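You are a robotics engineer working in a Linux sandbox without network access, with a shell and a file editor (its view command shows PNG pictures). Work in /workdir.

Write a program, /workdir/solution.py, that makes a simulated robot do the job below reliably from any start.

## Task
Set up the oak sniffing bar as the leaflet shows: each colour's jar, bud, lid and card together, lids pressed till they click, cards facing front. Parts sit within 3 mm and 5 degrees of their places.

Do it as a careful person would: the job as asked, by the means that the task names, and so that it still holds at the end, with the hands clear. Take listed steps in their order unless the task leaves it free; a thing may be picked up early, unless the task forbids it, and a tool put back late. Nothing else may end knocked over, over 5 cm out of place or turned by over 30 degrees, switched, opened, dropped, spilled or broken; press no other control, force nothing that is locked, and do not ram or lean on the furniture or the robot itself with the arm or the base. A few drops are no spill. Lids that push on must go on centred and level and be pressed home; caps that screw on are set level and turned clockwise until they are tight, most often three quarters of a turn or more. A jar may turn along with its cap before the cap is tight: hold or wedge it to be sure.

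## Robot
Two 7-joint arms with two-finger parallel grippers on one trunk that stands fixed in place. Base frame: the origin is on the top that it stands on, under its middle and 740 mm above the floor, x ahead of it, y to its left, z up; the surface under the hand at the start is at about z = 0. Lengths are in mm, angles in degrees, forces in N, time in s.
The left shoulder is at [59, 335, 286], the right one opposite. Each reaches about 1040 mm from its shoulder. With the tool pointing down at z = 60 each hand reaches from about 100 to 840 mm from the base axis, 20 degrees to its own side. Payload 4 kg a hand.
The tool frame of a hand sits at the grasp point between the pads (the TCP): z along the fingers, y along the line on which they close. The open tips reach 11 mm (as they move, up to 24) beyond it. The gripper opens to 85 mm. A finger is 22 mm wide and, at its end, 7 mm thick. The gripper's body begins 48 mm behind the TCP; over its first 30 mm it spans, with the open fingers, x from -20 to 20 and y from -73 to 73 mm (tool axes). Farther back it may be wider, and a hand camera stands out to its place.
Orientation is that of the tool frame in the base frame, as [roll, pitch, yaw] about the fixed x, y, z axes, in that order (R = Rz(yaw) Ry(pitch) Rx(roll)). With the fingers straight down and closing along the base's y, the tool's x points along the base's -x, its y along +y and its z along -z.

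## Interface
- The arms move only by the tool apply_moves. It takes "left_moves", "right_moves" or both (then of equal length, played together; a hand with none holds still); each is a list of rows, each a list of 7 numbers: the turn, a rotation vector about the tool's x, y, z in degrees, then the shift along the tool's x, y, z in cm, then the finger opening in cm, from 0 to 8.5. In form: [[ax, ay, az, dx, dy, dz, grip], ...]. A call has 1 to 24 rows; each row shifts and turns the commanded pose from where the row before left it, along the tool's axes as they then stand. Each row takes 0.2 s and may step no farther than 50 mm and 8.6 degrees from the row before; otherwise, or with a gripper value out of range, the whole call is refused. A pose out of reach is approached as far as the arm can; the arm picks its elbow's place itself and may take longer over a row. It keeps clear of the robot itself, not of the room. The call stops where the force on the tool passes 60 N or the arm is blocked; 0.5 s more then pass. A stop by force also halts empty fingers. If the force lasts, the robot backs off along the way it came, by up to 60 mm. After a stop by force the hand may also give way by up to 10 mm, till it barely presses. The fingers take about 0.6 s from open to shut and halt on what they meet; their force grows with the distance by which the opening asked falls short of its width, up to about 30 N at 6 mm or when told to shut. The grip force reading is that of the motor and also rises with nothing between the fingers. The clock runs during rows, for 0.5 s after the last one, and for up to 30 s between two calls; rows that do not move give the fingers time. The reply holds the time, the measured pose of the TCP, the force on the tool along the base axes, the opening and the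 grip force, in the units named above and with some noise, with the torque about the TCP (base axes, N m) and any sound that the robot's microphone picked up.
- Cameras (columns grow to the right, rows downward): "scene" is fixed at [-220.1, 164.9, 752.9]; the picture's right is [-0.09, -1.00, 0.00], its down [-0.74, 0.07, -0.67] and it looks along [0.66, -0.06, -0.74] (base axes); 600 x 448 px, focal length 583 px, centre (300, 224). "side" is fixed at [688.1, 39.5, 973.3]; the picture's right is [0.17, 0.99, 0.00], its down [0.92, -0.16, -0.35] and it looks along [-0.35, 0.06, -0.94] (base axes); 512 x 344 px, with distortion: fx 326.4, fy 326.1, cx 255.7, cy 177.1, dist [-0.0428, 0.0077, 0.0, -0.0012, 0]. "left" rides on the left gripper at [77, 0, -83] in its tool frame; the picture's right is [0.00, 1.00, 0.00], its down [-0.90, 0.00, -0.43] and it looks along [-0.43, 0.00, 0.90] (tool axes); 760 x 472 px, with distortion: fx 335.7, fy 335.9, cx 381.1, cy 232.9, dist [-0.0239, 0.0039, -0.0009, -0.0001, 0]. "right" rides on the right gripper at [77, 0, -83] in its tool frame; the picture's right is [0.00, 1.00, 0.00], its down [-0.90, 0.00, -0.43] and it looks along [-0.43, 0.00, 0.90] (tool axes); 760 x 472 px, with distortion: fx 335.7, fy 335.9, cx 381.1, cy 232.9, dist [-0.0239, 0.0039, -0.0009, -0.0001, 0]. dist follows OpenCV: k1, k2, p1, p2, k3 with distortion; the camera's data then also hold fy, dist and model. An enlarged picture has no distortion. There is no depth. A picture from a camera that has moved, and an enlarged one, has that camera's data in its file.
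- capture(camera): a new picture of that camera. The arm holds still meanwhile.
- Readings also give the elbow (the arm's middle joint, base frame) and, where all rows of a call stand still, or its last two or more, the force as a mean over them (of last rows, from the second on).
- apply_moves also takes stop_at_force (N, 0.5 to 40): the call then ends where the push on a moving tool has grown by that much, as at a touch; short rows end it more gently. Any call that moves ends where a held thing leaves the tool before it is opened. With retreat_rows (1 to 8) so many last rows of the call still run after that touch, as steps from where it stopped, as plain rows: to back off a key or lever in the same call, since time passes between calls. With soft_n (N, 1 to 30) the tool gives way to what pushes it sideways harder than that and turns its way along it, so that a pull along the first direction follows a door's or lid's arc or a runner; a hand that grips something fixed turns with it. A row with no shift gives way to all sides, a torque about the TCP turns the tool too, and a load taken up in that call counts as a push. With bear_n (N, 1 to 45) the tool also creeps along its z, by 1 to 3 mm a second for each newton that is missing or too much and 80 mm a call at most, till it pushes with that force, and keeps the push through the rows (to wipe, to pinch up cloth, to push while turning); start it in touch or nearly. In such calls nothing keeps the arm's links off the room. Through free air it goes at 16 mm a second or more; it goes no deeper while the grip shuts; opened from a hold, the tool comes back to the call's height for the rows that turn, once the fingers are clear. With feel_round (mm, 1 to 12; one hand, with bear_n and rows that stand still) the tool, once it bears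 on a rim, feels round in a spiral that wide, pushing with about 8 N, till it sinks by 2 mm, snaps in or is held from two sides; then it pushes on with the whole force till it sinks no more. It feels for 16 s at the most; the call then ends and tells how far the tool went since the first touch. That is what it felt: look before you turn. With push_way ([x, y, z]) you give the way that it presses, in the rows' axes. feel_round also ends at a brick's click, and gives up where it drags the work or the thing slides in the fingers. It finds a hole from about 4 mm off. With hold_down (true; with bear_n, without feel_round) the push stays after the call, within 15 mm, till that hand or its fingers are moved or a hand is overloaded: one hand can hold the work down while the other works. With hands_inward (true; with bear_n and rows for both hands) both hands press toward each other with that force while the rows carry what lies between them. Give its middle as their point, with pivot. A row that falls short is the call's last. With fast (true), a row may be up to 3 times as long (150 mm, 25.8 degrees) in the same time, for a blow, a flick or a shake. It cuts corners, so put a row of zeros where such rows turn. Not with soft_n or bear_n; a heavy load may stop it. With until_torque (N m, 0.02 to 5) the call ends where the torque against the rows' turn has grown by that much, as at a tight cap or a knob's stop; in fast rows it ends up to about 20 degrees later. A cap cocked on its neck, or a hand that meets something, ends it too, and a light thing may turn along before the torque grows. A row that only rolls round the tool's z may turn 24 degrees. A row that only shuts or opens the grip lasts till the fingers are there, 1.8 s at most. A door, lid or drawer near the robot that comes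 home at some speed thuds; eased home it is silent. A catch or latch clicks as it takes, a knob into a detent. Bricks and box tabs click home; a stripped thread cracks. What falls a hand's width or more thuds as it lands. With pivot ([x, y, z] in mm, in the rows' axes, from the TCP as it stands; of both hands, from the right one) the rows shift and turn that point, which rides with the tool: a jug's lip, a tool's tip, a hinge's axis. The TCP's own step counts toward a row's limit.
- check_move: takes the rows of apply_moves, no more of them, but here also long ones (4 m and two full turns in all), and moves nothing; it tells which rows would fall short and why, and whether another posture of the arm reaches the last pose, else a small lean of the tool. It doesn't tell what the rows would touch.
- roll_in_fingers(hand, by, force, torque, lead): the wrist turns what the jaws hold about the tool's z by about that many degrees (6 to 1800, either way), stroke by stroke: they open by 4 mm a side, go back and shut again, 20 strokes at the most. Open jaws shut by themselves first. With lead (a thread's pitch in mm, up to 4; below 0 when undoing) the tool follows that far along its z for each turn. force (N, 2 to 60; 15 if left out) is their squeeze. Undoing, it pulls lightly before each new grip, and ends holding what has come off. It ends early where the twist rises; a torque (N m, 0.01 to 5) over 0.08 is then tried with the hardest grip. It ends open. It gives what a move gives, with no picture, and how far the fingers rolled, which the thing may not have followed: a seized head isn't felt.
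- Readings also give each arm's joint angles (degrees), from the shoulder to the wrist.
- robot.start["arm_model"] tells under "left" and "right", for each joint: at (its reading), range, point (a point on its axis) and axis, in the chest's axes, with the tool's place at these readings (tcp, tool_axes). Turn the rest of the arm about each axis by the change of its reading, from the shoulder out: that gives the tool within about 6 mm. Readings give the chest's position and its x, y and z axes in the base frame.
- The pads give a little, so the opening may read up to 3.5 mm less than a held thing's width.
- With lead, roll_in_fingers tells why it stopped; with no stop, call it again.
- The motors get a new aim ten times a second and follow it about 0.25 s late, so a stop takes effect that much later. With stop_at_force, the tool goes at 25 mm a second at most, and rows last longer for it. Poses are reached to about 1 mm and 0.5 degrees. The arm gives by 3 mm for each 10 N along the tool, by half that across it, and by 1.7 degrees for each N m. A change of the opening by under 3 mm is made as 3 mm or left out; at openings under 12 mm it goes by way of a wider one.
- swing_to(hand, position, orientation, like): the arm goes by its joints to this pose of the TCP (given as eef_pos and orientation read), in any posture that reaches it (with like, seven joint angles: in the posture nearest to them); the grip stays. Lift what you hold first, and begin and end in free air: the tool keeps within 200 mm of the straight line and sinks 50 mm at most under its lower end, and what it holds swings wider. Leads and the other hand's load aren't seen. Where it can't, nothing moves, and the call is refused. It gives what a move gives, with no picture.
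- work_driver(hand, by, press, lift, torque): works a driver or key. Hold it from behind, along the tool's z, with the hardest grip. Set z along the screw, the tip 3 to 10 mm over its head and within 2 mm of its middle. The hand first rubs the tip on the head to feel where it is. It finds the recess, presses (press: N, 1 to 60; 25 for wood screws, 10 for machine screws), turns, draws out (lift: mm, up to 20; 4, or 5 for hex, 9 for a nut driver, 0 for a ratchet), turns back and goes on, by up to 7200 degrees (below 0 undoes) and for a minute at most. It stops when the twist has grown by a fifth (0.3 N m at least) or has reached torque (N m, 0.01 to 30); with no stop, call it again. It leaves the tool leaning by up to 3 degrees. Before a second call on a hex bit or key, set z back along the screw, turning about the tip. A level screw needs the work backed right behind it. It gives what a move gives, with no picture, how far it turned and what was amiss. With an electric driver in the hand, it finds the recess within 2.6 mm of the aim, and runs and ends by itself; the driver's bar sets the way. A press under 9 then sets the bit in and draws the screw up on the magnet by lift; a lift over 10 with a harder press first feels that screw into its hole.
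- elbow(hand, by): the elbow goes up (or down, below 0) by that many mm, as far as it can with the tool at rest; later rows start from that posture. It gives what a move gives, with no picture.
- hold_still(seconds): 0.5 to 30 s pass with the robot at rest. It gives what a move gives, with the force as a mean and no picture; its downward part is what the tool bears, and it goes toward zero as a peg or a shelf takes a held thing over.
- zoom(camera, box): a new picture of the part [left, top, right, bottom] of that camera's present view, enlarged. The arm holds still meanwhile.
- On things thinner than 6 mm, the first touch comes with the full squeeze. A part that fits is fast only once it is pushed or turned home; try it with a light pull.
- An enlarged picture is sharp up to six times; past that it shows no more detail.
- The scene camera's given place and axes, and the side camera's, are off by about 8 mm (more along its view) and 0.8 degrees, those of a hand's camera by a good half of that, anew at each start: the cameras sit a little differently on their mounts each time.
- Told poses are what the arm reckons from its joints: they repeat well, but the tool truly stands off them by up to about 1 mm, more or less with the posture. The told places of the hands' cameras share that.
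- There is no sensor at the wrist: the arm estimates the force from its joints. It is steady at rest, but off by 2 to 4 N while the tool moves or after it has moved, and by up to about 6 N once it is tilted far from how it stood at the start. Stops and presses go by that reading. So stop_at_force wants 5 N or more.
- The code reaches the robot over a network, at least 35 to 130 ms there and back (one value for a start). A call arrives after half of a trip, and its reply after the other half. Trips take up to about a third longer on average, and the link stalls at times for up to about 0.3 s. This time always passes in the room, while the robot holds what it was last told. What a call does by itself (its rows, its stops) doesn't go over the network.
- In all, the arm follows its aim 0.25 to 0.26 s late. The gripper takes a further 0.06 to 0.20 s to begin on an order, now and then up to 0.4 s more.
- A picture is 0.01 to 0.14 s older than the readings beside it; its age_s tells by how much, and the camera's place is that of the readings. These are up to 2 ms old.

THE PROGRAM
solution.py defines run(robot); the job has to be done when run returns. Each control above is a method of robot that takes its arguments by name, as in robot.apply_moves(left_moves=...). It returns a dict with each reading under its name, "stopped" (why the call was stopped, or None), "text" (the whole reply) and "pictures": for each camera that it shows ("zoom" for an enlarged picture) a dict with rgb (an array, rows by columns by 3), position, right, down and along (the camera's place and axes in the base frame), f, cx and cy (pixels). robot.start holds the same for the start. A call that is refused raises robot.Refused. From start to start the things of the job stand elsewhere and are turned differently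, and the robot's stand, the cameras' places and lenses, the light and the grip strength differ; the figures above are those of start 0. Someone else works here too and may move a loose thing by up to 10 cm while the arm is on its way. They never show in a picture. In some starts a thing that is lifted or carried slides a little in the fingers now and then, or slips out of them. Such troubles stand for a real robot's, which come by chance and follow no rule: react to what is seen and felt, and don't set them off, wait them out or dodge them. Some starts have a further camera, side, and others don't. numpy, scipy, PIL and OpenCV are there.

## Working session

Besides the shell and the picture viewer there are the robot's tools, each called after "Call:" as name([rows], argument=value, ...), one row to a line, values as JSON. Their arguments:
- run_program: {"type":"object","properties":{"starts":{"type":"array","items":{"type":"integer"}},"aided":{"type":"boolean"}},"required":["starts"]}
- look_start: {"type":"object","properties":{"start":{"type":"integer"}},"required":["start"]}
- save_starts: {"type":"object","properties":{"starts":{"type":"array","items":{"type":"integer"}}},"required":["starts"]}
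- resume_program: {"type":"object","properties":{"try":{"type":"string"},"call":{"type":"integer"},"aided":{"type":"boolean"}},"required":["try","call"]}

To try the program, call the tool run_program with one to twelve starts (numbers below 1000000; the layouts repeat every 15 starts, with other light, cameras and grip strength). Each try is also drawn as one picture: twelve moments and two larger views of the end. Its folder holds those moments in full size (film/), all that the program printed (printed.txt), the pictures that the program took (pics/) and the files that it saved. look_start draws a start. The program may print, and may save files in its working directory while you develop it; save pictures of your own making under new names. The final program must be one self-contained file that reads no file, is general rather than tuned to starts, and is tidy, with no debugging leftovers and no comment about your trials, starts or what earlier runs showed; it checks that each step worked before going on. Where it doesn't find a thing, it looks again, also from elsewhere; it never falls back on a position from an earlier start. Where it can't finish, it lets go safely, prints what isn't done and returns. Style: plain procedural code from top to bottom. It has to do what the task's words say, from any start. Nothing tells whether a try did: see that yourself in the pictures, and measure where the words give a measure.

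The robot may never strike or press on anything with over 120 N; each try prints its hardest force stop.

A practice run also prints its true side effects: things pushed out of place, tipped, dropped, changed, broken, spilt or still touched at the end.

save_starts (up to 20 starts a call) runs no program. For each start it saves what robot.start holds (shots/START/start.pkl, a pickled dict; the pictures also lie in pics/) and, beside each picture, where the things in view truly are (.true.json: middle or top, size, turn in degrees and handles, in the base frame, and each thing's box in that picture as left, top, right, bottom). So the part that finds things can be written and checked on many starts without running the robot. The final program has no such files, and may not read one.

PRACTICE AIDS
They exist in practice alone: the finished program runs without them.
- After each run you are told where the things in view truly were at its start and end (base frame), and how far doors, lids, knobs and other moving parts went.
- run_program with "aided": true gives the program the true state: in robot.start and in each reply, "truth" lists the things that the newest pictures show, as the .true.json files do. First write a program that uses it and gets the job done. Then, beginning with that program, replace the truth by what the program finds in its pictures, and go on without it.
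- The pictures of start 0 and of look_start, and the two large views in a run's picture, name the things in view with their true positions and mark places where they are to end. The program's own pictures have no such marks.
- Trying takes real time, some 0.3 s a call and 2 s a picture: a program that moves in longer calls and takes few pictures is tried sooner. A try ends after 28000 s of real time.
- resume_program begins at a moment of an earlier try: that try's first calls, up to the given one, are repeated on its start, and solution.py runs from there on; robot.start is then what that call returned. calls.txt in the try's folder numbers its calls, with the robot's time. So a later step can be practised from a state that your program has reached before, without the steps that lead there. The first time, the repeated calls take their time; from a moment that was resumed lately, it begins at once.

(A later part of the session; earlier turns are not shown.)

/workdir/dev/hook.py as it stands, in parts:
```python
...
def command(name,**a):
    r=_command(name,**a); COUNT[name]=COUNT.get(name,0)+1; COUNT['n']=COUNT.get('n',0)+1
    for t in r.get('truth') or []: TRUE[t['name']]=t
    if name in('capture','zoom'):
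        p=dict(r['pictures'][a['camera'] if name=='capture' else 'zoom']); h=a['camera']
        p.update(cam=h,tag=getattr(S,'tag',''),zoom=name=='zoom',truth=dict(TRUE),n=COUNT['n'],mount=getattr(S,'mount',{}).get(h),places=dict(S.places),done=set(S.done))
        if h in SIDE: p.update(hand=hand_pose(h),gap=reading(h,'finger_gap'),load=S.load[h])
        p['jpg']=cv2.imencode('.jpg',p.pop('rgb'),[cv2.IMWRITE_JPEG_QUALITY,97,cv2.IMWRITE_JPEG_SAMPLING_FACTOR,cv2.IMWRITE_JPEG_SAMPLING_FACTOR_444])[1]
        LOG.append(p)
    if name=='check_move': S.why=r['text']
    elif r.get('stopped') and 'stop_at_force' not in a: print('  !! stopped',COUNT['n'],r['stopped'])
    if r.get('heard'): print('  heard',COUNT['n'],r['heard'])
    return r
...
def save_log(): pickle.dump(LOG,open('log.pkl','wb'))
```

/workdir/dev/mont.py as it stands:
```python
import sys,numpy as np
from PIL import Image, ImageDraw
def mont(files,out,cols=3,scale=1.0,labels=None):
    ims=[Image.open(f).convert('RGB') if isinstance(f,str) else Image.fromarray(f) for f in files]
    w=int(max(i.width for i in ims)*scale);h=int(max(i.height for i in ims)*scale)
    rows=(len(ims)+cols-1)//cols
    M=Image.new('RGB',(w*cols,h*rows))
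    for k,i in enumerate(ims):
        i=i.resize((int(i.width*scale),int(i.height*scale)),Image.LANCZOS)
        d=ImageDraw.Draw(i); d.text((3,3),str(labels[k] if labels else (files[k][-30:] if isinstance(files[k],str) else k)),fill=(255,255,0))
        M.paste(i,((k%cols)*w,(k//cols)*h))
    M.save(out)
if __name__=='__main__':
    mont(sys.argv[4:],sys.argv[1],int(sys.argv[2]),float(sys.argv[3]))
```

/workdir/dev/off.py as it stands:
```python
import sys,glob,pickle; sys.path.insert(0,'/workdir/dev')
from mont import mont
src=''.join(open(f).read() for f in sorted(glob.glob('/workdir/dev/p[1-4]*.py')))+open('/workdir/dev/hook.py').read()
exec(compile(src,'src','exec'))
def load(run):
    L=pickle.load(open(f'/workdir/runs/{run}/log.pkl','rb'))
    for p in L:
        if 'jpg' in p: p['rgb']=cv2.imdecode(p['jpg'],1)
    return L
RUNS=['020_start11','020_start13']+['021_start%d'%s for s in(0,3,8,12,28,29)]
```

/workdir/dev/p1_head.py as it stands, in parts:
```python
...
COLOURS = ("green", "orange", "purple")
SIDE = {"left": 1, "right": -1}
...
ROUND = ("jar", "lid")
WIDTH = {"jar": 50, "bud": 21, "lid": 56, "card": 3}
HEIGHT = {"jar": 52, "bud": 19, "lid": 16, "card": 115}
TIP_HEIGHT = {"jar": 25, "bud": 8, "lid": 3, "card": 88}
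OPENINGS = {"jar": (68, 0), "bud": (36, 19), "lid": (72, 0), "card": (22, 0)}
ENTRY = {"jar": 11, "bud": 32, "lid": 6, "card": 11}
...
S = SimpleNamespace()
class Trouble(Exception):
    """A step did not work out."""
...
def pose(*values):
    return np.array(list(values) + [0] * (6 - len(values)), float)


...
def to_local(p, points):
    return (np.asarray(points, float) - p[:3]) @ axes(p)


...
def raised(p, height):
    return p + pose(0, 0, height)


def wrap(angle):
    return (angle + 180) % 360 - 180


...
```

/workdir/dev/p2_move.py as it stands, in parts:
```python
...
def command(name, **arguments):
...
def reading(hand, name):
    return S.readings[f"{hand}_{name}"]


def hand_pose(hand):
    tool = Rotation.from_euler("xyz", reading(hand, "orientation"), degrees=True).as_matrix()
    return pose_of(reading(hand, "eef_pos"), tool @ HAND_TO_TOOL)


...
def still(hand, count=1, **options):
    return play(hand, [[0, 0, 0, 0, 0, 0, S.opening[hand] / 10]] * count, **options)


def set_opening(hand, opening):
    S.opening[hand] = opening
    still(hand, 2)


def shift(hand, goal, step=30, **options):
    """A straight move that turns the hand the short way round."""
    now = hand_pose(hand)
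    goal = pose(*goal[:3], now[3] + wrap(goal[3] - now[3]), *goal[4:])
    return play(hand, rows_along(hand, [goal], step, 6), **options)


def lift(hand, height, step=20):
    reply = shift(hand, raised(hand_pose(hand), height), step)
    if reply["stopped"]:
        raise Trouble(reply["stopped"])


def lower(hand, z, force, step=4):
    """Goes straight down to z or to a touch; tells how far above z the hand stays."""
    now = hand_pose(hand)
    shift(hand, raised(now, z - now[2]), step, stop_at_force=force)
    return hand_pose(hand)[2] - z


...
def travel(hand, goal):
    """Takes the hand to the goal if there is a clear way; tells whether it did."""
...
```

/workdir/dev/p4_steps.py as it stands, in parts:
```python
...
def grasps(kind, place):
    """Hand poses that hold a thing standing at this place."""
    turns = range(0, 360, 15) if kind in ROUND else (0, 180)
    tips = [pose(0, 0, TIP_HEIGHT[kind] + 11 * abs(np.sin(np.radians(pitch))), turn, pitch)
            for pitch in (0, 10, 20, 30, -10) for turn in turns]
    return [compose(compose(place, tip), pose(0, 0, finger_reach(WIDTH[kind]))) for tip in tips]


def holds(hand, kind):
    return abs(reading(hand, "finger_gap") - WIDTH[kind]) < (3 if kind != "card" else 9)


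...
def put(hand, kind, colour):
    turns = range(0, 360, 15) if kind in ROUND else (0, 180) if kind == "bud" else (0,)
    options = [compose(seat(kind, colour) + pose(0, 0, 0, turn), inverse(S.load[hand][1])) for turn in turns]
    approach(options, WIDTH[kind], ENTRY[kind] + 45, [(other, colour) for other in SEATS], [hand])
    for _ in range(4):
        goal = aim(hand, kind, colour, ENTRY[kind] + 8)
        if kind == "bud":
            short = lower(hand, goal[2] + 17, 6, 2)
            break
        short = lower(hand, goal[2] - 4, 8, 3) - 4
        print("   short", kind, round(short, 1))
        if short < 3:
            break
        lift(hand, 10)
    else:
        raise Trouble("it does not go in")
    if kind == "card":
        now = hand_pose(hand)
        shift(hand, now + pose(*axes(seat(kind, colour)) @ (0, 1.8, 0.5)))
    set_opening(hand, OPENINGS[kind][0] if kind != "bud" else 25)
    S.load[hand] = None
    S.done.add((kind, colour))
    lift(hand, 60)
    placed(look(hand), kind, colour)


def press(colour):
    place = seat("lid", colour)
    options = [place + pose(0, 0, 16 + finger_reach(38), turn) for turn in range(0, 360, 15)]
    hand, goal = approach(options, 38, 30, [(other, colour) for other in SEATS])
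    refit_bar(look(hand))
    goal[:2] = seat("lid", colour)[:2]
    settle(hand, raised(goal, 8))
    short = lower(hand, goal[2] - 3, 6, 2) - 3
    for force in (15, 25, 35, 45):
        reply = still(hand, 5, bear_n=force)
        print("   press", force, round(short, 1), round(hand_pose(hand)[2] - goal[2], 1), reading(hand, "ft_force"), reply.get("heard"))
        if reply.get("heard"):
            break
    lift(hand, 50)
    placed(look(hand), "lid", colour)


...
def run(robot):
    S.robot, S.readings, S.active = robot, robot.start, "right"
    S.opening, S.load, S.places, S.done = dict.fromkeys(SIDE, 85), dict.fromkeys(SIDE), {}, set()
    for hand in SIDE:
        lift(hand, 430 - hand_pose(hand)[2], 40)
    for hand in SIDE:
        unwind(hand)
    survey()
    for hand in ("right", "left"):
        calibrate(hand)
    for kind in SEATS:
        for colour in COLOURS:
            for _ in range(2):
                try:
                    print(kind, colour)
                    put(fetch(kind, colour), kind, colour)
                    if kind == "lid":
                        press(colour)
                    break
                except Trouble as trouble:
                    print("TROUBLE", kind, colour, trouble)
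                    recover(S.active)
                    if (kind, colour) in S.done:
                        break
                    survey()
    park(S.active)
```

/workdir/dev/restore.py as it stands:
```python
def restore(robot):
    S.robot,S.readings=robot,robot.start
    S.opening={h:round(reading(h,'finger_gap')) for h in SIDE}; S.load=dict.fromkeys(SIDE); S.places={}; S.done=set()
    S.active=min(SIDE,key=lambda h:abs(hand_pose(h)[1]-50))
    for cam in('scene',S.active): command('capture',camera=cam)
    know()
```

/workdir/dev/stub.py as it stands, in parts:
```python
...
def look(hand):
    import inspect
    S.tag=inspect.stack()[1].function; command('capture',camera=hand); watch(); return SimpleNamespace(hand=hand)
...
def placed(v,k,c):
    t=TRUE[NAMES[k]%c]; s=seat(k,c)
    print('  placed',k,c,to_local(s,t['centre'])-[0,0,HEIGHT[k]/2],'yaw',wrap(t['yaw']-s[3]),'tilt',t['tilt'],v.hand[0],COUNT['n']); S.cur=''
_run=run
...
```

```bash
cd /workdir && sed -n 178,215p runs/026_start1/calls.txt | tr '\n' ';'; cat > dev/x1.py <<'E'
def run(robot):
    S.robot,S.readings=robot,robot.start
    S.opening={h:25 for h in SIDE}; S.load=dict.fromkeys(SIDE); S.places={}; S.done=set(); h=S.active='right'
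    print(hand_pose(h),reading(h,'finger_gap'),reading(h,'finger_force'),reading(h,'ft_force'))
    S.opening[h]=18.5
    for k in range(3):
        r=still(h,1); print(r['clock'],reading(h,'finger_gap'),reading(h,'finger_force'),reading(h,'ft_force'),hand_pose(h))
        if k==0: print(r['text'])
    command('capture',camera=h); print(TRUE['green bud']); save_log()
E
cat dev/p1_head.py dev/p2_move.py dev/p4_steps.py dev/hook.py dev/stub.py dev/restore.py dev/x1.py > solution.py
```

```text
178 294.0 s apply_moves;179 297.8 s apply_moves;180 299.9 s apply_moves;181 300.0 s check_move;182 303.6 s apply_moves;183 304.6 s apply_moves;184 305.5 s apply_moves;185 306.3 s apply_moves;186 307.5 s apply_moves;187 309.3 s apply_moves;188 310.9 s apply_moves;189 311.0 s capture;190 312.4 s apply_moves;191 313.7 s apply_moves;192 313.8 s check_move;193 316.2 s apply_moves;194 317.4 s apply_moves;195 318.2 s apply_moves;196 319.1 s apply_moves;197 320.3 s apply_moves;198 321.7 s apply_moves;199 323.3 s apply_moves;200 323.4 s capture;201 324.7 s apply_moves;202 325.9 s apply_moves;203 326.0 s check_move;204 328.4 s apply_moves;205 329.5 s apply_moves;206 330.3 s apply_moves;207 331.1 s apply_moves;208 332.4 s apply_moves;209 333.6 s apply_moves;210 335.2 s apply_moves;211 335.3 s capture;212 336.8 s apply_moves;213 338.0 s apply_moves;
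```

Call:
resume_program(try="runs/026_start1", call=186, aided=true)

```text
start 1: the program ran to its end; ended at 311 s after 4 calls; force stops 0; side effects: sb bud green broken; picture: runs/027_start1/film.png
truly, at the start (base frame, mm): oak jar bar middle [340.0, -18.0, 14.0], turned -20.0 degrees; green sniffing jar middle [48.0, 102.0, 26.0], turned -55.0 degrees; green bud middle [416.0, -390.0, 14.0], turned 56.0 degrees; green name card middle [544.0, -236.0, 63.0], turned -75.0 degrees; orange sniffing jar middle [146.0, 86.0, 26.0], turned -26.0 degrees; orange bud middle [328.0, -351.0, 14.0], turned 70.0 degrees; orange name card middle [580.0, -227.0, 63.0], turned -75.0 degrees; purple sniffing jar middle [130.0, -114.0, 26.0], turned -61.0 degrees; purple bud middle [372.0, -371.0, 14.0], turned 84.0 degrees; purple name card middle [507.0, -246.0, 63.0], turned -75.0 degrees; green lens lid middle [205.0, 165.0, 8.0], turned -62.0 degrees; orange lens lid middle [112.0, 182.0, 8.0], turned -45.0 degrees; purple lens lid middle [184.0, 311.0, 8.0], turned -40.0 degrees; leaflet middle [510.0, 179.0, 133.0], turned -50.0 degrees; card holder middle [542.0, -237.0, 13.0], turned -75.0 degrees; sample tray middle [372.0, -371.0, 4.0], turned -24.0 degrees
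truly, at the end (base frame, mm): oak jar bar middle [340.0, -18.0, 14.0], turned -20.0 degrees; green sniffing jar middle [248.0, 6.0, 41.0], turned -5.0 degrees; green bud middle [416.0, -391.0, 14.0], turned 56.0 degrees; green name card middle [544.0, -236.0, 63.0], turned -75.0 degrees; orange sniffing jar middle [337.0, -26.0, 41.0], turned 145.0 degrees; orange bud middle [328.0, -351.0, 14.0], turned 70.0 degrees; orange name card middle [580.0, -227.0, 63.0], turned -75.0 degrees; purple sniffing jar middle [427.0, -58.0, 41.0], turned -5.0 degrees; purple bud middle [372.0, -371.0, 14.0], turned 84.0 degrees; purple name card middle [507.0, -246.0, 63.0], turned -75.0 degrees; green lens lid middle [205.0, 165.0, 8.0], turned -62.0 degrees; orange lens lid middle [112.0, 182.0, 8.0], turned -45.0 degrees; purple lens lid middle [184.0, 311.0, 8.0], turned -40.0 degrees; sample tray middle [372.0, -371.0, 4.0], turned -24.0 degrees; card holder middle [542.0, -237.0, 13.0], turned -75.0 degrees; stock carton middle [827.0, -544.0, 45.0], turned -48.0 degrees
[ 416.7 -389.7   33.6 -123.9    0.    -0.2] 24.9 0.1 [0.7, 0.1, 0.8]
  !! stopped 1 stopped in row 1 (right hand): the held thing left the tool; the commanded pose is now the measured one
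309.3 18.8 0.1 [0.6, 0.4, 1.0] [ 416.6 -389.7   33.9 -123.9    0.    -0.2]
clock: 309.3
left_eef_pos: [232.3, 589.2, 452.1]
left_orientation: [-179.9, 0.1, 56.5]
left_ft_force: [0.3, 0.6, -0.2]
left_mean force: [0.27, 0.61, -0.21]
left_moment: [-0.18, -0.04, -0.06]
left_finger_gap: 85.1
left_finger_force: 0.0
left_joint angles: [-64.2, 0.6, -7.8, 79.4, 0.2, 100.2, -0.1]
left_elbow: [56.9, 335.0, 706.9]
right_eef_pos: [416.6, -389.7, 33.9]
right_orientation: [-179.8, 0.0, 56.1]
right_ft_force: [0.6, 0.4, 1.0]
right_mean force: [0.55, 0.26, 1.14]
right_moment: [-0.24, 0.05, -0.03]
right_finger_gap: 18.8
right_finger_force: 0.1
right_joint angles: [-5.1, 34.5, 6.4, 122.4, -9.3, 23.8, 75.1]
right_elbow: [297.9, -357.0, 632.0]
right joints allow a turn about the tool's z of: [310.0, -180.0]
chest position: [0.0, 0.3, 286.0]
chest axes: [[1.0, 0.0, 0.0], [0.0, 1.0, 0.0], [0.0, 0.0, 1.0]]
stopped in row 1 (right hand): the held thing left the tool; the commanded pose is now the measured one
310.1 18.8 0.1 [0.4, 0.3, 1.0] [ 416.7 -389.7   33.9 -123.9    0.    -0.2]
310.9 18.8 0.0 [0.7, 0.3, 1.0] [ 416.7 -389.7   33.9 -123.9    0.    -0.2]
{'name': 'green bud', 'centre': [416.0, -391.0, 14.0], 'size': [34.0, 22.0, 19.0], 'yaw': 56.0, 'tilt': 0, 'foot_top_z': [4.0, 23.0]}
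```

```bash
cd /workdir && cat > dev/x1.py <<'E'
def run(robot):
    restore(robot); h=S.active; rng=np.random.default_rng(2)
    lift(h,10)
    for c,(a,b) in zip(COLOURS,((24.2,20.4),(25,19.5),(32,20.4))):
        P=S.places['bud',c]; g=pose(*P[:2],13.5-4+23.9,P[3]+180); S.opening[h]=32; travel(h,raised(g,80)); shift(h,raised(g,20)); shift(h,raised(g,3)); shift(h,g)
        out=[]
        for k in range(40):
            shift(h,g+np.r_[rng.uniform(-.7,.7,3),rng.uniform(-3,3),0,0])
            if a<32: set_opening(h,a)
            t0=S.readings['clock']; S.opening[h]=b; r=still(h,2); out.append('%.1f/%.1f'%(reading(h,'finger_gap'),reading(h,'finger_force')))
            set_opening(h,32)
            if r['stopped']: out[-1]+='!'; break
        print(c,' '.join(out)); lift(h,50)
E
cat dev/p1_head.py dev/p2_move.py dev/p4_steps.py dev/hook.py dev/stub.py dev/restore.py dev/x1.py > solution.py
```

```text
(no output)
```

Call:
resume_program(try="runs/022_start1", call=121, aided=true)

```text
start 1: the program ran to its end; ended at 719 s after 449 calls; force stops 0; side effects: sb bud orange broken; picture: runs/028_start1/film.png
truly, at the start (base frame, mm): oak jar bar middle [340.0, -18.0, 14.0], turned -20.0 degrees; green sniffing jar middle [48.0, 102.0, 26.0], turned -55.0 degrees; green bud middle [416.0, -390.0, 14.0], turned 56.0 degrees; green name card middle [544.0, -236.0, 63.0], turned -75.0 degrees; orange sniffing jar middle [146.0, 86.0, 26.0], turned -26.0 degrees; orange bud middle [328.0, -351.0, 14.0], turned 70.0 degrees; orange name card middle [580.0, -227.0, 63.0], turned -75.0 degrees; purple sniffing jar middle [130.0, -114.0, 26.0], turned -61.0 degrees; purple bud middle [372.0, -371.0, 14.0], turned 84.0 degrees; purple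 name card middle [507.0, -246.0, 63.0], turned -75.0 degrees; green lens lid middle [205.0, 165.0, 8.0], turned -62.0 degrees; orange lens lid middle [112.0, 182.0, 8.0], turned -45.0 degrees; purple lens lid middle [184.0, 311.0, 8.0], turned -40.0 degrees; leaflet middle [510.0, 179.0, 133.0], turned -50.0 degrees; card holder middle [542.0, -237.0, 13.0], turned -75.0 degrees; sample tray middle [372.0, -371.0, 4.0], turned -24.0 degrees
truly, at the end (base frame, mm): oak jar bar middle [340.0, -18.0, 14.0], turned -20.0 degrees; green sniffing jar middle [248.0, 6.0, 41.0], turned -5.0 degrees; green bud middle [413.0, -395.0, 14.0], turned 54.0 degrees; green name card middle [544.0, -236.0, 63.0], turned -75.0 degrees; orange sniffing jar middle [337.0, -26.0, 41.0], turned 145.0 degrees; orange bud middle [326.0, -357.0, 14.0], turned 71.0 degrees; orange name card middle [580.0, -227.0, 63.0], turned -75.0 degrees; purple sniffing jar middle [427.0, -58.0, 41.0], turned -5.0 degrees; purple bud middle [372.0, -375.0, 14.0], turned 81.0 degrees; purple name card middle [507.0, -246.0, 63.0], turned -75.0 degrees; green lens lid middle [205.0, 165.0, 8.0], turned -62.0 degrees; orange lens lid middle [112.0, 182.0, 8.0], turned -45.0 degrees; purple lens lid middle [184.0, 311.0, 8.0], turned -40.0 degrees; sample tray middle [372.0, -371.0, 4.0], turned -24.0 degrees; card holder middle [542.0, -237.0, 13.0], turned -75.0 degrees
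green 19.9/2.5 19.6/3.5 20.3/1.3 19.9/2.2 19.9/2.6 19.6/2.7 20.7/1.3 19.9/1.8 19.6/3.4 20.7/1.3 19.9/2.4 19.6/2.9 20.7/1.4 19.6/2.4 20.7/1.2 19.6/3.4 20.7/1.0 19.9/2.5 19.6/2.9 20.7/1.2 19.6/3.3 20.7/0.9 19.9/3.1 21.3/1.1 19.9/2.4 20.7/0.5 19.6/2.5 20.7/1.0 20.3/2.5 20.7/0.8 19.9/2.5 19.6/2.9 20.7/1.0 19.6/2.8 20.7/1.1 19.6/2.5 19.6/2.2 21.3/1.1 19.6/2.6 21.3/1.4
  !! stopped 321 stopped in row 2 (right hand): the held thing left the tool; the commanded pose is now the measured one
orange 19.2/3.6 19.6/3.1 19.9/2.2 19.6/2.6 19.9/1.2 19.6/2.7 19.9/1.8 19.6/2.7 19.6/2.7 19.9/1.8 19.6/3.9 20.3/2.1 19.6/3.1 19.9/2.0 19.6/2.7 20.3/1.7 19.9/3.3 20.3/2.4 19.6/2.8 20.3/2.1 19.6/3.2 20.3/2.7 19.9/2.9 19.9/2.2 19.6/3.0 19.9/2.3 19.9/2.0 20.3/2.1 19.9/3.4 19.9/1.7 19.9/2.5 20.3/1.7 19.9/2.8 19.9/2.0 19.6/2.9 19.9/1.8 19.9/0.1!
purple 19.6/2.4 20.7/1.5 19.9/2.7 19.6/2.7 19.6/2.7 20.7/1.0 19.6/3.1 20.7/0.9 19.6/2.3 20.7/1.0 19.6/2.3 20.7/0.8 19.6/2.8 20.7/1.4 19.6/3.0 20.7/1.3 19.9/2.8 20.7/0.9 20.3/1.9 20.7/1.2 19.6/2.9 20.7/1.3 19.6/2.8 20.7/1.2 19.6/2.3 20.7/1.3 19.6/2.4 19.6/2.9 20.7/1.2 19.6/2.5 20.7/1.3 19.6/3.1 20.7/1.2 19.6/2.3 20.7/1.2 19.9/2.7 19.9/2.4 19.6/2.6 19.6/2.1 20.7/1.0
```

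```bash
cd /workdir && python - <<'E'
import re
def sub(f,a,b):
    s=open(f).read(); assert a in s,a; open(f,'w').write(s.replace(a,b))
sub('dev/p1_head.py','"bud": 8,','"bud": 6,'); sub('dev/p1_head.py','(36, 19)','(34, 20.4)')
sub('dev/p2_move.py','''    reply = shift(hand, raised(hand_pose(hand), height), step)
    if reply["stopped"]:
        raise Trouble(reply["stopped"])
''','''    goal = raised(hand_pose(hand), height)
    if shift(hand, goal, step)["stopped"] and (S.load[hand] or shift(hand, goal, step)["stopped"]):
        raise Trouble("the hand lost its load or was stopped on its way up")
''')
f='dev/p4_steps.py'
sub(f,'TIP_HEIGHT[kind] + 11 * abs(np.sin(np.radians(pitch)))','max(TIP_HEIGHT[kind], 2.5 + 11 * abs(np.sin(np.radians(pitch))))')
sub(f,'''    return abs(reading(hand, "finger_gap") - WIDTH[kind]) < (3 if kind != "card" else 9)''','''    return abs(reading(hand, "finger_gap") - WIDTH[kind]) < 2.5 and reading(hand, "finger_force") > 0.45''')
sub(f,'''            short = lower(hand, goal[2] + 17, 6, 2)
''','''            short = lower(hand, goal[2] + (22 if colour != "orange" else 27) + 11 * abs(np.sin(np.radians(goal[4]))), 6, 2)
''')
sub(f,'''    set_opening(hand, OPENINGS[kind][0] if kind != "bud" else 25)
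''','''    set_opening(hand, OPENINGS[kind][0] if kind != "bud" else 24.3 if colour != "orange" else 34)
    if kind == "bud":
        set_opening(hand, 16)
''')
sub(f,'''        print("   short", kind, round(short, 1))
''','''        if abs(short) > 1.6: print("   short", kind, round(short, 1))
''')
sub(f,'''    for force in (15, 25, 35, 45):
        reply = still(hand, 5, bear_n=force)
        print("   press", force, round(short, 1), round(hand_pose(hand)[2] - goal[2], 1), reading(hand, "ft_force"), reply.get("heard"))
        if reply.get("heard"):
            break
''','''    for force in (15, 25, 35, 45) if -1.5 < short < 3 else ():
        reply = still(hand, 5, bear_n=force)
        if reply.get("heard"):
            break
    print("   press", round(short, 1), round(hand_pose(hand)[2] - goal[2], 1), reading(hand, "ft_force")[2])
''')
sub(f,'''    lift(hand, 50)
    placed(look(hand), "lid", colour)''','''    lift(hand, 50)
    look(hand)''')
sub(f,'''                    print(kind, colour)
''','')
sub('dev/hook.py',"if r.get('heard'): print('  heard',COUNT['n'],r['heard'])","if r.get('heard') not in(None,'snap'): print('  heard',COUNT['n'],r['heard'])")
sub('dev/hook.py',"elif r.get('stopped') and 'stop_at_force' not in a: print('  !! stopped',COUNT['n'],r['stopped'])","elif r.get('stopped') and ('stop_at_force' not in a or 'left the' in r['stopped']) and (any(S.load.values()) or 'left the' not in r['stopped']): print('  !! stopped',COUNT['n'],r['stopped'][:70])")
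sub('dev/stub.py',"""    print('  placed',k,c,to_local(s,t['centre'])-[0,0,HEIGHT[k]/2],'yaw',wrap(t['yaw']-s[3]),'tilt',t['tilt'],v.hand[0],COUNT['n']); S.cur=''""",
"""    d=to_local(s,t['centre'])-[0,0,HEIGHT[k]/2]; S.cur=''
    if k not in ROUND or abs(d).max()>2: print(k,c[0],d.round(0).astype(int),'y%d'%(wrap(2*(t['yaw']-s[3]))/2),'t%d'%t['tilt'],v.hand[0],COUNT['n'])""")
E
cat > dev/mk.sh <<'E'
cd /workdir; cat dev/p1_head.py dev/p2_move.py dev/p4_steps.py dev/hook.py dev/stub.py > solution.py; python -c "import solution"
E
sh dev/mk.sh
```

```text
(no output)
```

Call:
run_program(starts=[4,5,9,10,16,17], aided=true)

```text
start 4: the program ran to its end; ended at 502 s after 370 calls; force stops 0; side effects: none; picture: runs/029_start4/film.png
truly, at the start (base frame, mm): oak jar bar middle [343.0, -86.0, 14.0], turned -39.0 degrees; green sniffing jar middle [40.0, 129.0, 26.0], turned -5.0 degrees; green bud middle [453.0, -451.0, 14.0], turned 39.0 degrees; green name card middle [514.0, -233.0, 63.0], turned -52.0 degrees; orange sniffing jar middle [195.0, 110.0, 26.0], turned -53.0 degrees; orange bud middle [381.0, -388.0, 14.0], turned 53.0 degrees; orange name card middle [544.0, -210.0, 63.0], turned -52.0 degrees; purple sniffing jar middle [109.0, 2.0, 26.0], turned -68.0 degrees; purple bud middle [417.0, -420.0, 14.0], turned 67.0 degrees; purple name card middle [484.0, -256.0, 63.0], turned -52.0 degrees; green lens lid middle [299.0, 180.0, 8.0], turned -68.0 degrees; orange lens lid middle [129.0, 158.0, 8.0], turned -45.0 degrees; purple lens lid middle [181.0, 226.0, 8.0], turned -70.0 degrees; leaflet middle [602.0, 49.0, 133.0], turned -53.0 degrees; card holder middle [513.0, -234.0, 13.0], turned -52.0 degrees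; sample tray middle [417.0, -420.0, 4.0], turned -41.0 degrees
truly, at the end (base frame, mm): oak jar bar middle [343.0, -86.0, 14.0], turned -39.0 degrees; green sniffing jar middle [263.0, -31.0, 41.0], turned 156.0 degrees; green bud middle [264.0, -32.0, 45.0], turned 140.0 degrees; green name card middle [297.0, 10.0, 72.0], turned -39.0 degrees; orange sniffing jar middle [338.0, -93.0, 41.0], turned 6.0 degrees; orange bud middle [341.0, -88.0, 45.0], turned -39.0 degrees; orange name card middle [372.0, -50.0, 72.0], turned -39.0 degrees; purple sniffing jar middle [413.0, -153.0, 41.0], turned -24.0 degrees; purple bud middle [410.0, -153.0, 45.0], turned 145.0 degrees; purple name card middle [447.0, -110.0, 72.0], turned -39.0 degrees; green lens lid middle [263.0, -31.0, 69.0], turned -39.0 degrees; orange lens lid middle [338.0, -93.0, 69.0], turned -39.0 degrees; purple lens lid middle [413.0, -153.0, 69.0], turned 5.0 degrees
  SLID 79 jar green [-2.62 -0.22  0.9 ] tilt 0 gap 50.0
  SPOT moved jar orange [195. 110.   0. -53.   0.   0.] [147.  77.   0. -53.   0.   0.] 0 hand [194.6 109.9  88.2 -52.8  -0.1  -0.1]
   short jar 9.6
bud g [ 0 -1  0] y-1 t0 r 164
  SLID 175 bud orange [-2.43 -1.46  0.61] tilt 0 gap 19.7
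bud o [1 7 0] y0 t60 r 183
bud p [-1  2  0] y0 t0 r 202
   press 2.7 1.4 24.8
   press 2.5 0.7 15.5
  MOVED 299 purple bud [413.0, -151.0, 45.0] 141.0 -> [410.0, -154.0, 45.0] 145.0 0
   press 2.2 1.0 25.6
card g [0 4 0] y0 t5 r 328
card o [0 4 0] y0 t5 r 346
card p [0 5 0] y0 t5 r 368
{'apply_moves': 236, 'n': 370, 'swing_to': 2, 'check_move': 47, 'capture': 85} 501.9

start 5: the program ran to its end; ended at 684 s after 612 calls; force stops 0; side effects: none; picture: runs/029_start5/film.png
truly, at the start (base frame, mm): oak jar bar middle [322.0, -47.0, 14.0], turned -56.0 degrees; green sniffing jar middle [20.0, 129.0, 26.0], turned -65.0 degrees; green bud middle [326.0, -326.0, 14.0], turned 74.0 degrees; green name card middle [527.0, -223.0, 63.0], turned -58.0 degrees; orange sniffing jar middle [172.0, 96.0, 26.0], turned -53.0 degrees; orange bud middle [231.0, -316.0, 14.0], turned 88.0 degrees; orange name card middle [560.0, -203.0, 63.0], turned -58.0 degrees; purple sniffing jar middle [72.0, -127.0, 26.0], turned -48.0 degrees; purple bud middle [279.0, -321.0, 14.0], turned 102.0 degrees; purple name card middle [495.0, -244.0, 63.0], turned -58.0 degrees; green lens lid middle [258.0, 179.0, 8.0], turned -44.0 degrees; orange lens lid middle [86.0, 202.0, 8.0], turned -66.0 degrees; purple lens lid middle [178.0, 244.0, 8.0], turned -28.0 degrees; card holder middle [526.0, -224.0, 13.0], turned -58.0 degrees; sample tray middle [279.0, -321.0, 4.0], turned -6.0 degrees; leaflet middle [606.0, 100.0, 133.0], turned -47.0 degrees
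truly, at the end (base frame, mm): oak jar bar middle [322.0, -47.0, 14.0], turned -56.0 degrees; green sniffing jar middle [262.0, 29.0, 41.0], turned -44.0 degrees; green bud middle [266.0, 30.0, 45.0], turned 116.0 degrees; green name card middle [304.0, 56.0, 73.0], turned -56.0 degrees; orange sniffing jar middle [315.0, -52.0, 41.0], turned -100.0 degrees; orange bud middle [233.0, -315.0, 14.0], turned 88.0 degrees; orange name card middle [353.0, -25.0, 72.0], turned -56.0 degrees; purple sniffing jar middle [369.0, -132.0, 41.0], turned 6.0 degrees; purple bud middle [368.0, -130.0, 45.0], turned -54.0 degrees; purple name card middle [412.0, -102.0, 73.0], turned -56.0 degrees; green lens lid middle [262.0, 29.0, 69.0], turned -41.0 degrees; orange lens lid middle [315.0, -52.0, 69.0], turned -100.0 degrees; purple lens lid middle [369.0, -132.0, 69.0], turned 110.0 degrees
TROUBLE bud green the grip missed
bud g [1 3 0] y-9 t0 r 175
TROUBLE bud orange the grip missed
TROUBLE bud orange the grip missed
bud p [-2 -1  0] y3 t0 r 276
   press 1.5 0.5 26.5
TROUBLE lid orange no hand finds a clear way there
   press 1.5 0.4 26.0
   press 1.7 0.0 27.9
   short card 10.5
card g [1 1 0] y0 t2 r 565
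card o [-1 -4  0] y0 t4 r 589
card p [0 2 0] y0 t1 r 610
{'apply_moves': 297, 'n': 612, 'swing_to': 3, 'check_move': 206, 'capture': 106} 684.4

start 9: the program ran to its end; ended at 532 s after 402 calls; force stops 0; side effects: none; picture: runs/029_start9/film.png
truly, at the start (base frame, mm): oak jar bar middle [360.0, -47.0, 14.0], turned -48.0 degrees; green sniffing jar middle [54.0, 110.0, 26.0], turned -51.0 degrees; green bud middle [476.0, -345.0, 14.0], turned 47.0 degrees; green name card middle [560.0, -210.0, 63.0], turned -51.0 degrees; orange sniffing jar middle [179.0, 91.0, 26.0], turned -41.0 degrees; orange bud middle [395.0, -293.0, 14.0], turned 61.0 degrees; orange name card middle [589.0, -186.0, 63.0], turned -51.0 degrees; purple sniffing jar middle [134.0, -54.0, 26.0], turned -52.0 degrees; purple bud middle [436.0, -319.0, 14.0], turned 75.0 degrees; purple name card middle [530.0, -234.0, 63.0], turned -51.0 degrees; green lens lid middle [247.0, 203.0, 8.0], turned -49.0 degrees; orange lens lid middle [123.0, 156.0, 8.0], turned -65.0 degrees; purple lens lid middle [191.0, 319.0, 8.0], turned -23.0 degrees; card holder middle [559.0, -211.0, 13.0], turned -51.0 degrees; sample tray middle [435.0, -319.0, 4.0], turned -33.0 degrees; leaflet middle [550.0, 138.0, 133.0], turned -49.0 degrees
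truly, at the end (base frame, mm): oak jar bar middle [360.0, -47.0, 14.0], turned -48.0 degrees; green sniffing jar middle [290.0, 19.0, 41.0], turned -32.0 degrees; green bud middle [287.0, 14.0, 45.0], turned 153.0 degrees; green name card middle [328.0, 53.0, 73.0], turned -48.0 degrees; orange sniffing jar middle [354.0, -51.0, 41.0], turned -108.0 degrees; orange bud middle [354.0, -52.0, 45.0], turned -48.0 degrees; orange name card middle [392.0, -18.0, 73.0], turned -48.0 degrees; purple sniffing jar middle [419.0, -123.0, 41.0], turned 42.0 degrees; purple bud middle [436.0, -319.0, 14.0], turned 75.0 degrees; purple name card middle [456.0, -89.0, 73.0], turned -48.0 degrees; green lens lid middle [290.0, 19.0, 69.0], turned -48.0 degrees; orange lens lid middle [354.0, -51.0, 69.0], turned 147.0 degrees; purple lens lid middle [419.0, -123.0, 69.0], turned 42.0 degrees
   short jar 9.7
  SLID 137 bud green [-0.04  0.25  2.04] tilt 25 gap 19.2
  SLID 141 bud green [-0.76  0.32 -0.63] tilt 26 gap 19.2
  SLID 147 bud green [0.35 0.36 0.25] tilt 25 gap 19.2
  SLID 149 bud green [ 0.11 -0.49  0.01] tilt 26 gap 19.2
bud g [ 2 -5  1] y21 t120 r 154
bud o [0 0 1] y0 t0 r 177
TROUBLE bud purple the grip missed
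TROUBLE bud purple the grip missed
   press 1.2 0.0 17.1
   press 1.4 -1.2 23.3
   press 1.3 -0.3 11.0
card g [0 0 0] y0 t1 r 358
card o [0 1 0] y0 t1 r 380
card p [-1  1  0] y0 t1 r 400
{'apply_moves': 244, 'n': 402, 'swing_to': 2, 'check_move': 62, 'capture': 94} 532.2

start 10: the program ran to its end; ended at 537 s after 392 calls; force stops 0; side effects: none; picture: runs/029_start10/film.png
truly, at the start (base frame, mm): oak jar bar middle [359.0, -45.0, 14.0], turned -31.0 degrees; green sniffing jar middle [-19.0, 131.0, 26.0], turned -64.0 degrees; green bud middle [320.0, -353.0, 14.0], turned 28.0 degrees; green name card middle [573.0, -264.0, 63.0], turned -50.0 degrees; orange sniffing jar middle [157.0, 79.0, 26.0], turned -41.0 degrees; orange bud middle [260.0, -278.0, 14.0], turned 42.0 degrees; orange name card middle [602.0, -239.0, 63.0], turned -50.0 degrees; purple sniffing jar middle [121.0, -120.0, 26.0], turned -25.0 degrees; purple bud middle [290.0, -316.0, 14.0], turned 56.0 degrees; purple name card middle [544.0, -288.0, 63.0], turned -50.0 degrees; green lens lid middle [225.0, 128.0, 8.0], turned -56.0 degrees; orange lens lid middle [69.0, 187.0, 8.0], turned -73.0 degrees; purple lens lid middle [311.0, 246.0, 8.0], turned -66.0 degrees; leaflet middle [555.0, 82.0, 133.0], turned -45.0 degrees; sample tray middle [290.0, -316.0, 4.0], turned -52.0 degrees; card holder middle [572.0, -264.0, 13.0], turned -50.0 degrees
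truly, at the end (base frame, mm): oak jar bar middle [359.0, -45.0, 14.0], turned -31.0 degrees; green sniffing jar middle [273.0, -2.0, 41.0], turned -44.0 degrees; green bud middle [270.0, -1.0, 45.0], turned -31.0 degrees; green name card middle [298.0, 42.0, 73.0], turned -31.0 degrees; orange sniffing jar middle [355.0, -52.0, 41.0], turned -13.0 degrees; orange bud middle [353.0, -55.0, 45.0], turned -64.0 degrees; orange name card middle [381.0, -8.0, 73.0], turned -31.0 degrees; purple sniffing jar middle [437.0, -102.0, 41.0], turned -16.0 degrees; purple bud middle [433.0, -102.0, 45.0], turned -34.0 degrees; purple name card middle [461.0, -62.0, 72.0], turned -31.0 degrees; green lens lid middle [273.0, -2.0, 69.0], turned 134.0 degrees; orange lens lid middle [355.0, -52.0, 69.0], turned 90.0 degrees; purple lens lid middle [437.0, -102.0, 69.0], turned 130.0 degrees
  SLID 93 jar orange [-0.51  0.06 -3.9 ] tilt 2 gap 49.2
TROUBLE bud green the grip missed
  SLID 166 bud green [1.45 1.4  1.15] tilt 9 gap 20.4
  SLID 168 bud green [-0.26  0.33  0.09] tilt 9 gap 20.4
  SLID 170 bud green [ 0.81  0.23 -0.18] tilt 9 gap 20.4
  SLID 172 bud green [-0.16 -0.2  -1.1 ] tilt 9 gap 20.4
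bud g [-3  1  1] y1 t0 r 177
bud o [ 0 -4  1] y-33 t0 r 195
bud p [-3 -3  1] y-3 t0 r 223
   short lid 6.2
  SLID 243 lid green [1.62 2.46 0.19] tilt 2 gap 55.9
  SLID 245 lid green [ 0.13 -0.44 -0.19] tilt 3 gap 55.9
   short lid 1.8
   press 1.3 -0.3 24.9
   short lid 1.6
   press 0.9 -0.1 26.3
   short lid 2.3
   press 0.9 -0.1 22.1
card g [-1  1  0] y0 t2 r 352
  SLID 363 card orange [-0.05  2.31 -6.6 ] tilt 0 gap 2.9
card o [0 1 0] y0 t1 r 370
card p [ 0 -4 -1] y0 t5 r 390
{'apply_moves': 245, 'n': 392, 'swing_to': 2, 'check_move': 53, 'capture': 92} 536.5

start 16: the program ran to its end; ended at 526 s after 434 calls; force stops 0; side effects: none; picture: runs/029_start16/film.png
truly, at the start (base frame, mm): oak jar bar middle [340.0, -18.0, 14.0], turned -20.0 degrees; green sniffing jar middle [48.0, 102.0, 26.0], turned -55.0 degrees; green bud middle [416.0, -390.0, 14.0], turned 56.0 degrees; green name card middle [544.0, -236.0, 63.0], turned -75.0 degrees; orange sniffing jar middle [146.0, 86.0, 26.0], turned -26.0 degrees; orange bud middle [328.0, -351.0, 14.0], turned 70.0 degrees; orange name card middle [580.0, -227.0, 63.0], turned -75.0 degrees; purple sniffing jar middle [130.0, -114.0, 26.0], turned -61.0 degrees; purple bud middle [372.0, -371.0, 14.0], turned 84.0 degrees; purple name card middle [507.0, -246.0, 63.0], turned -75.0 degrees; green lens lid middle [205.0, 165.0, 8.0], turned -62.0 degrees; orange lens lid middle [112.0, 182.0, 8.0], turned -45.0 degrees; purple lens lid middle [184.0, 311.0, 8.0], turned -40.0 degrees; leaflet middle [510.0, 179.0, 133.0], turned -50.0 degrees; card holder middle [542.0, -237.0, 13.0], turned -75.0 degrees; sample tray middle [372.0, -371.0, 4.0], turned -24.0 degrees
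truly, at the end (base frame, mm): oak jar bar middle [340.0, -18.0, 14.0], turned -20.0 degrees; green sniffing jar middle [247.0, 8.0, 41.0], turned -6.0 degrees; green bud middle [411.0, -390.0, 14.0], turned 56.0 degrees; green name card middle [266.0, 57.0, 72.0], turned -20.0 degrees; orange sniffing jar middle [337.0, -25.0, 41.0], turned -125.0 degrees; orange bud middle [337.0, -22.0, 45.0], turned 80.0 degrees; orange name card middle [352.0, 18.0, 72.0], turned -20.0 degrees; purple sniffing jar middle [428.0, -58.0, 41.0], turned 26.0 degrees; purple bud middle [429.0, -58.0, 45.0], turned 163.0 degrees; purple name card middle [447.0, -7.0, 72.0], turned -20.0 degrees; green lens lid middle [247.0, 8.0, 69.0], turned -4.0 degrees; orange lens lid middle [337.0, -25.0, 69.0], turned -20.0 degrees; purple lens lid middle [428.0, -58.0, 69.0], turned -79.0 degrees
  SLID 129 bud green [-303.81  318.34  -51.31] tilt 60 gap 20.4
  SLID 136 bud green [-192.31  207.95  -10.64] tilt 60 gap 20.4
  SLID 147 bud green [0. 0. 0.] tilt 60 gap 20.4
  SLID 158 bud green [0. 0. 0.] tilt 60 gap 20.4
bud g [ 290 -317  -30] y76 t60 r 174
bud o [-1  3  1] y-80 t0 l 238
bud p [2 0 1] y2 t0 r 258
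   press 1.4 0.4 24.9
   press 1.3 -0.4 13.9
   press 1.1 -0.1 25.1
card g [ 1  3 -1] y0 t5 r 383
card o [-1 -4 -1] y0 t5 r 412
card p [ 1  5 -1] y0 t5 r 431
{'apply_moves': 252, 'n': 434, 'swing_to': 3, 'check_move': 96, 'capture': 83} 526.4

start 17: the program ran to its end; ended at 465 s after 352 calls; force stops 0; side effects: none; picture: runs/029_start17/film.png
truly, at the start (base frame, mm): oak jar bar middle [354.0, -40.0, 14.0], turned -24.0 degrees; green sniffing jar middle [17.0, 147.0, 26.0], turned -73.0 degrees; green bud middle [490.0, -410.0, 14.0], turned -3.0 degrees; green name card middle [572.0, -171.0, 63.0], turned -51.0 degrees; orange sniffing jar middle [135.0, 88.0, 26.0], turned -44.0 degrees; orange bud middle [477.0, -315.0, 14.0], turned 11.0 degrees; orange name card middle [601.0, -147.0, 63.0], turned -51.0 degrees; purple sniffing jar middle [86.0, -65.0, 26.0], turned -77.0 degrees; purple bud middle [483.0, -362.0, 14.0], turned 25.0 degrees; purple name card middle [542.0, -195.0, 63.0], turned -51.0 degrees; green lens lid middle [215.0, 190.0, 8.0], turned -72.0 degrees; orange lens lid middle [93.0, 190.0, 8.0], turned -38.0 degrees; purple lens lid middle [294.0, 261.0, 8.0], turned -67.0 degrees; leaflet middle [554.0, 116.0, 133.0], turned -44.0 degrees; card holder middle [571.0, -172.0, 13.0], turned -51.0 degrees; sample tray middle [483.0, -362.0, 4.0], turned -83.0 degrees
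truly, at the end (base frame, mm): oak jar bar middle [354.0, -40.0, 14.0], turned -24.0 degrees; green sniffing jar middle [264.0, -8.0, 41.0], turned -25.0 degrees; green bud middle [268.0, -9.0, 45.0], turned -54.0 degrees; green name card middle [285.0, 42.0, 72.0], turned -24.0 degrees; orange sniffing jar middle [351.0, -46.0, 41.0], turned -99.0 degrees; orange bud middle [350.0, -43.0, 45.0], turned -5.0 degrees; orange name card middle [373.0, 2.0, 72.0], turned -24.0 degrees; purple sniffing jar middle [439.0, -86.0, 41.0], turned -114.0 degrees; purple bud middle [439.0, -86.0, 45.0], turned -23.0 degrees; purple name card middle [457.0, -45.0, 72.0], turned -24.0 degrees; green lens lid middle [264.0, -8.0, 69.0], turned -25.0 degrees; orange lens lid middle [351.0, -46.0, 69.0], turned 142.0 degrees; purple lens lid middle [439.0, -86.0, 69.0], turned 127.0 degrees
bud g [5 0 0] y-30 t120 r 151
bud o [-2  3  0] y20 t60 r 171
bud p [0 1 0] y1 t0 r 201
   press 1.2 0.0 24.4
   press 1.2 0.3 14.2
   press 1.2 -0.1 25.4
card g [0 5 0] y0 t5 r 308
card o [0 4 0] y0 t5 r 330
card p [ 0 -5  0] y0 t5 r 350
{'apply_moves': 223, 'n': 352, 'swing_to': 2, 'check_move': 46, 'capture': 81} 464.8
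```

```bash
cd /workdir && cat > /tmp/a.py <<'E'
exec(open('dev/off.py').read())
L=load('029_start10')
print([(p['n'],p['tag'],p['load'] and p['load'][0]) for p in L if p['tag'] in('aim','put','press') or p['n']>330])
sel=[]
for k in('jar','bud','lid','card'):
    A=[p for p in L if p['tag']=='aim' and p['load'][0]==k]; sel+=[A[-2],A[-1]]
mont([p['rgb'] for p in sel],'dev/m1.png',2,1.0,[p['n'] for p in sel])
E
python /tmp/a.py
```

```text
[(71, 'aim', 'jar'), (75, 'aim', 'jar'), (79, 'put', None), (93, 'aim', 'jar'), (95, 'aim', 'jar'), (99, 'put', None), (110, 'aim', 'jar'), (113, 'aim', 'jar'), (117, 'put', None), (166, 'aim', 'bud'), (168, 'aim', 'bud'), (170, 'aim', 'bud'), (172, 'aim', 'bud'), (177, 'put', None), (188, 'aim', 'bud'), (190, 'aim', 'bud'), (195, 'put', None), (212, 'aim', 'bud'), (218, 'aim', 'bud'), (223, 'put', None), (237, 'aim', 'lid'), (240, 'aim', 'lid'), (243, 'aim', 'lid'), (245, 'aim', 'lid'), (249, 'put', None), (252, 'press', None), (258, 'press', None), (272, 'aim', 'lid'), (278, 'aim', 'lid'), (280, 'aim', 'lid'), (284, 'put', None), (287, 'press', None), (298, 'press', None), (311, 'aim', 'lid'), (315, 'aim', 'lid'), (319, 'put', None), (322, 'press', None), (331, 'press', None), (334, 'fetch', None), (337, 'fetch', None), (343, 'aim', 'card'), (347, 'aim', 'card'), (352, 'put', None), (355, 'fetch', None), (357, 'fetch', None), (363, 'aim', 'card'), (365, 'aim', 'card'), (370, 'put', None), (373, 'fetch', None), (377, 'fetch', None), (383, 'aim', 'card'), (385, 'aim', 'card'), (390, 'put', None)]
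```

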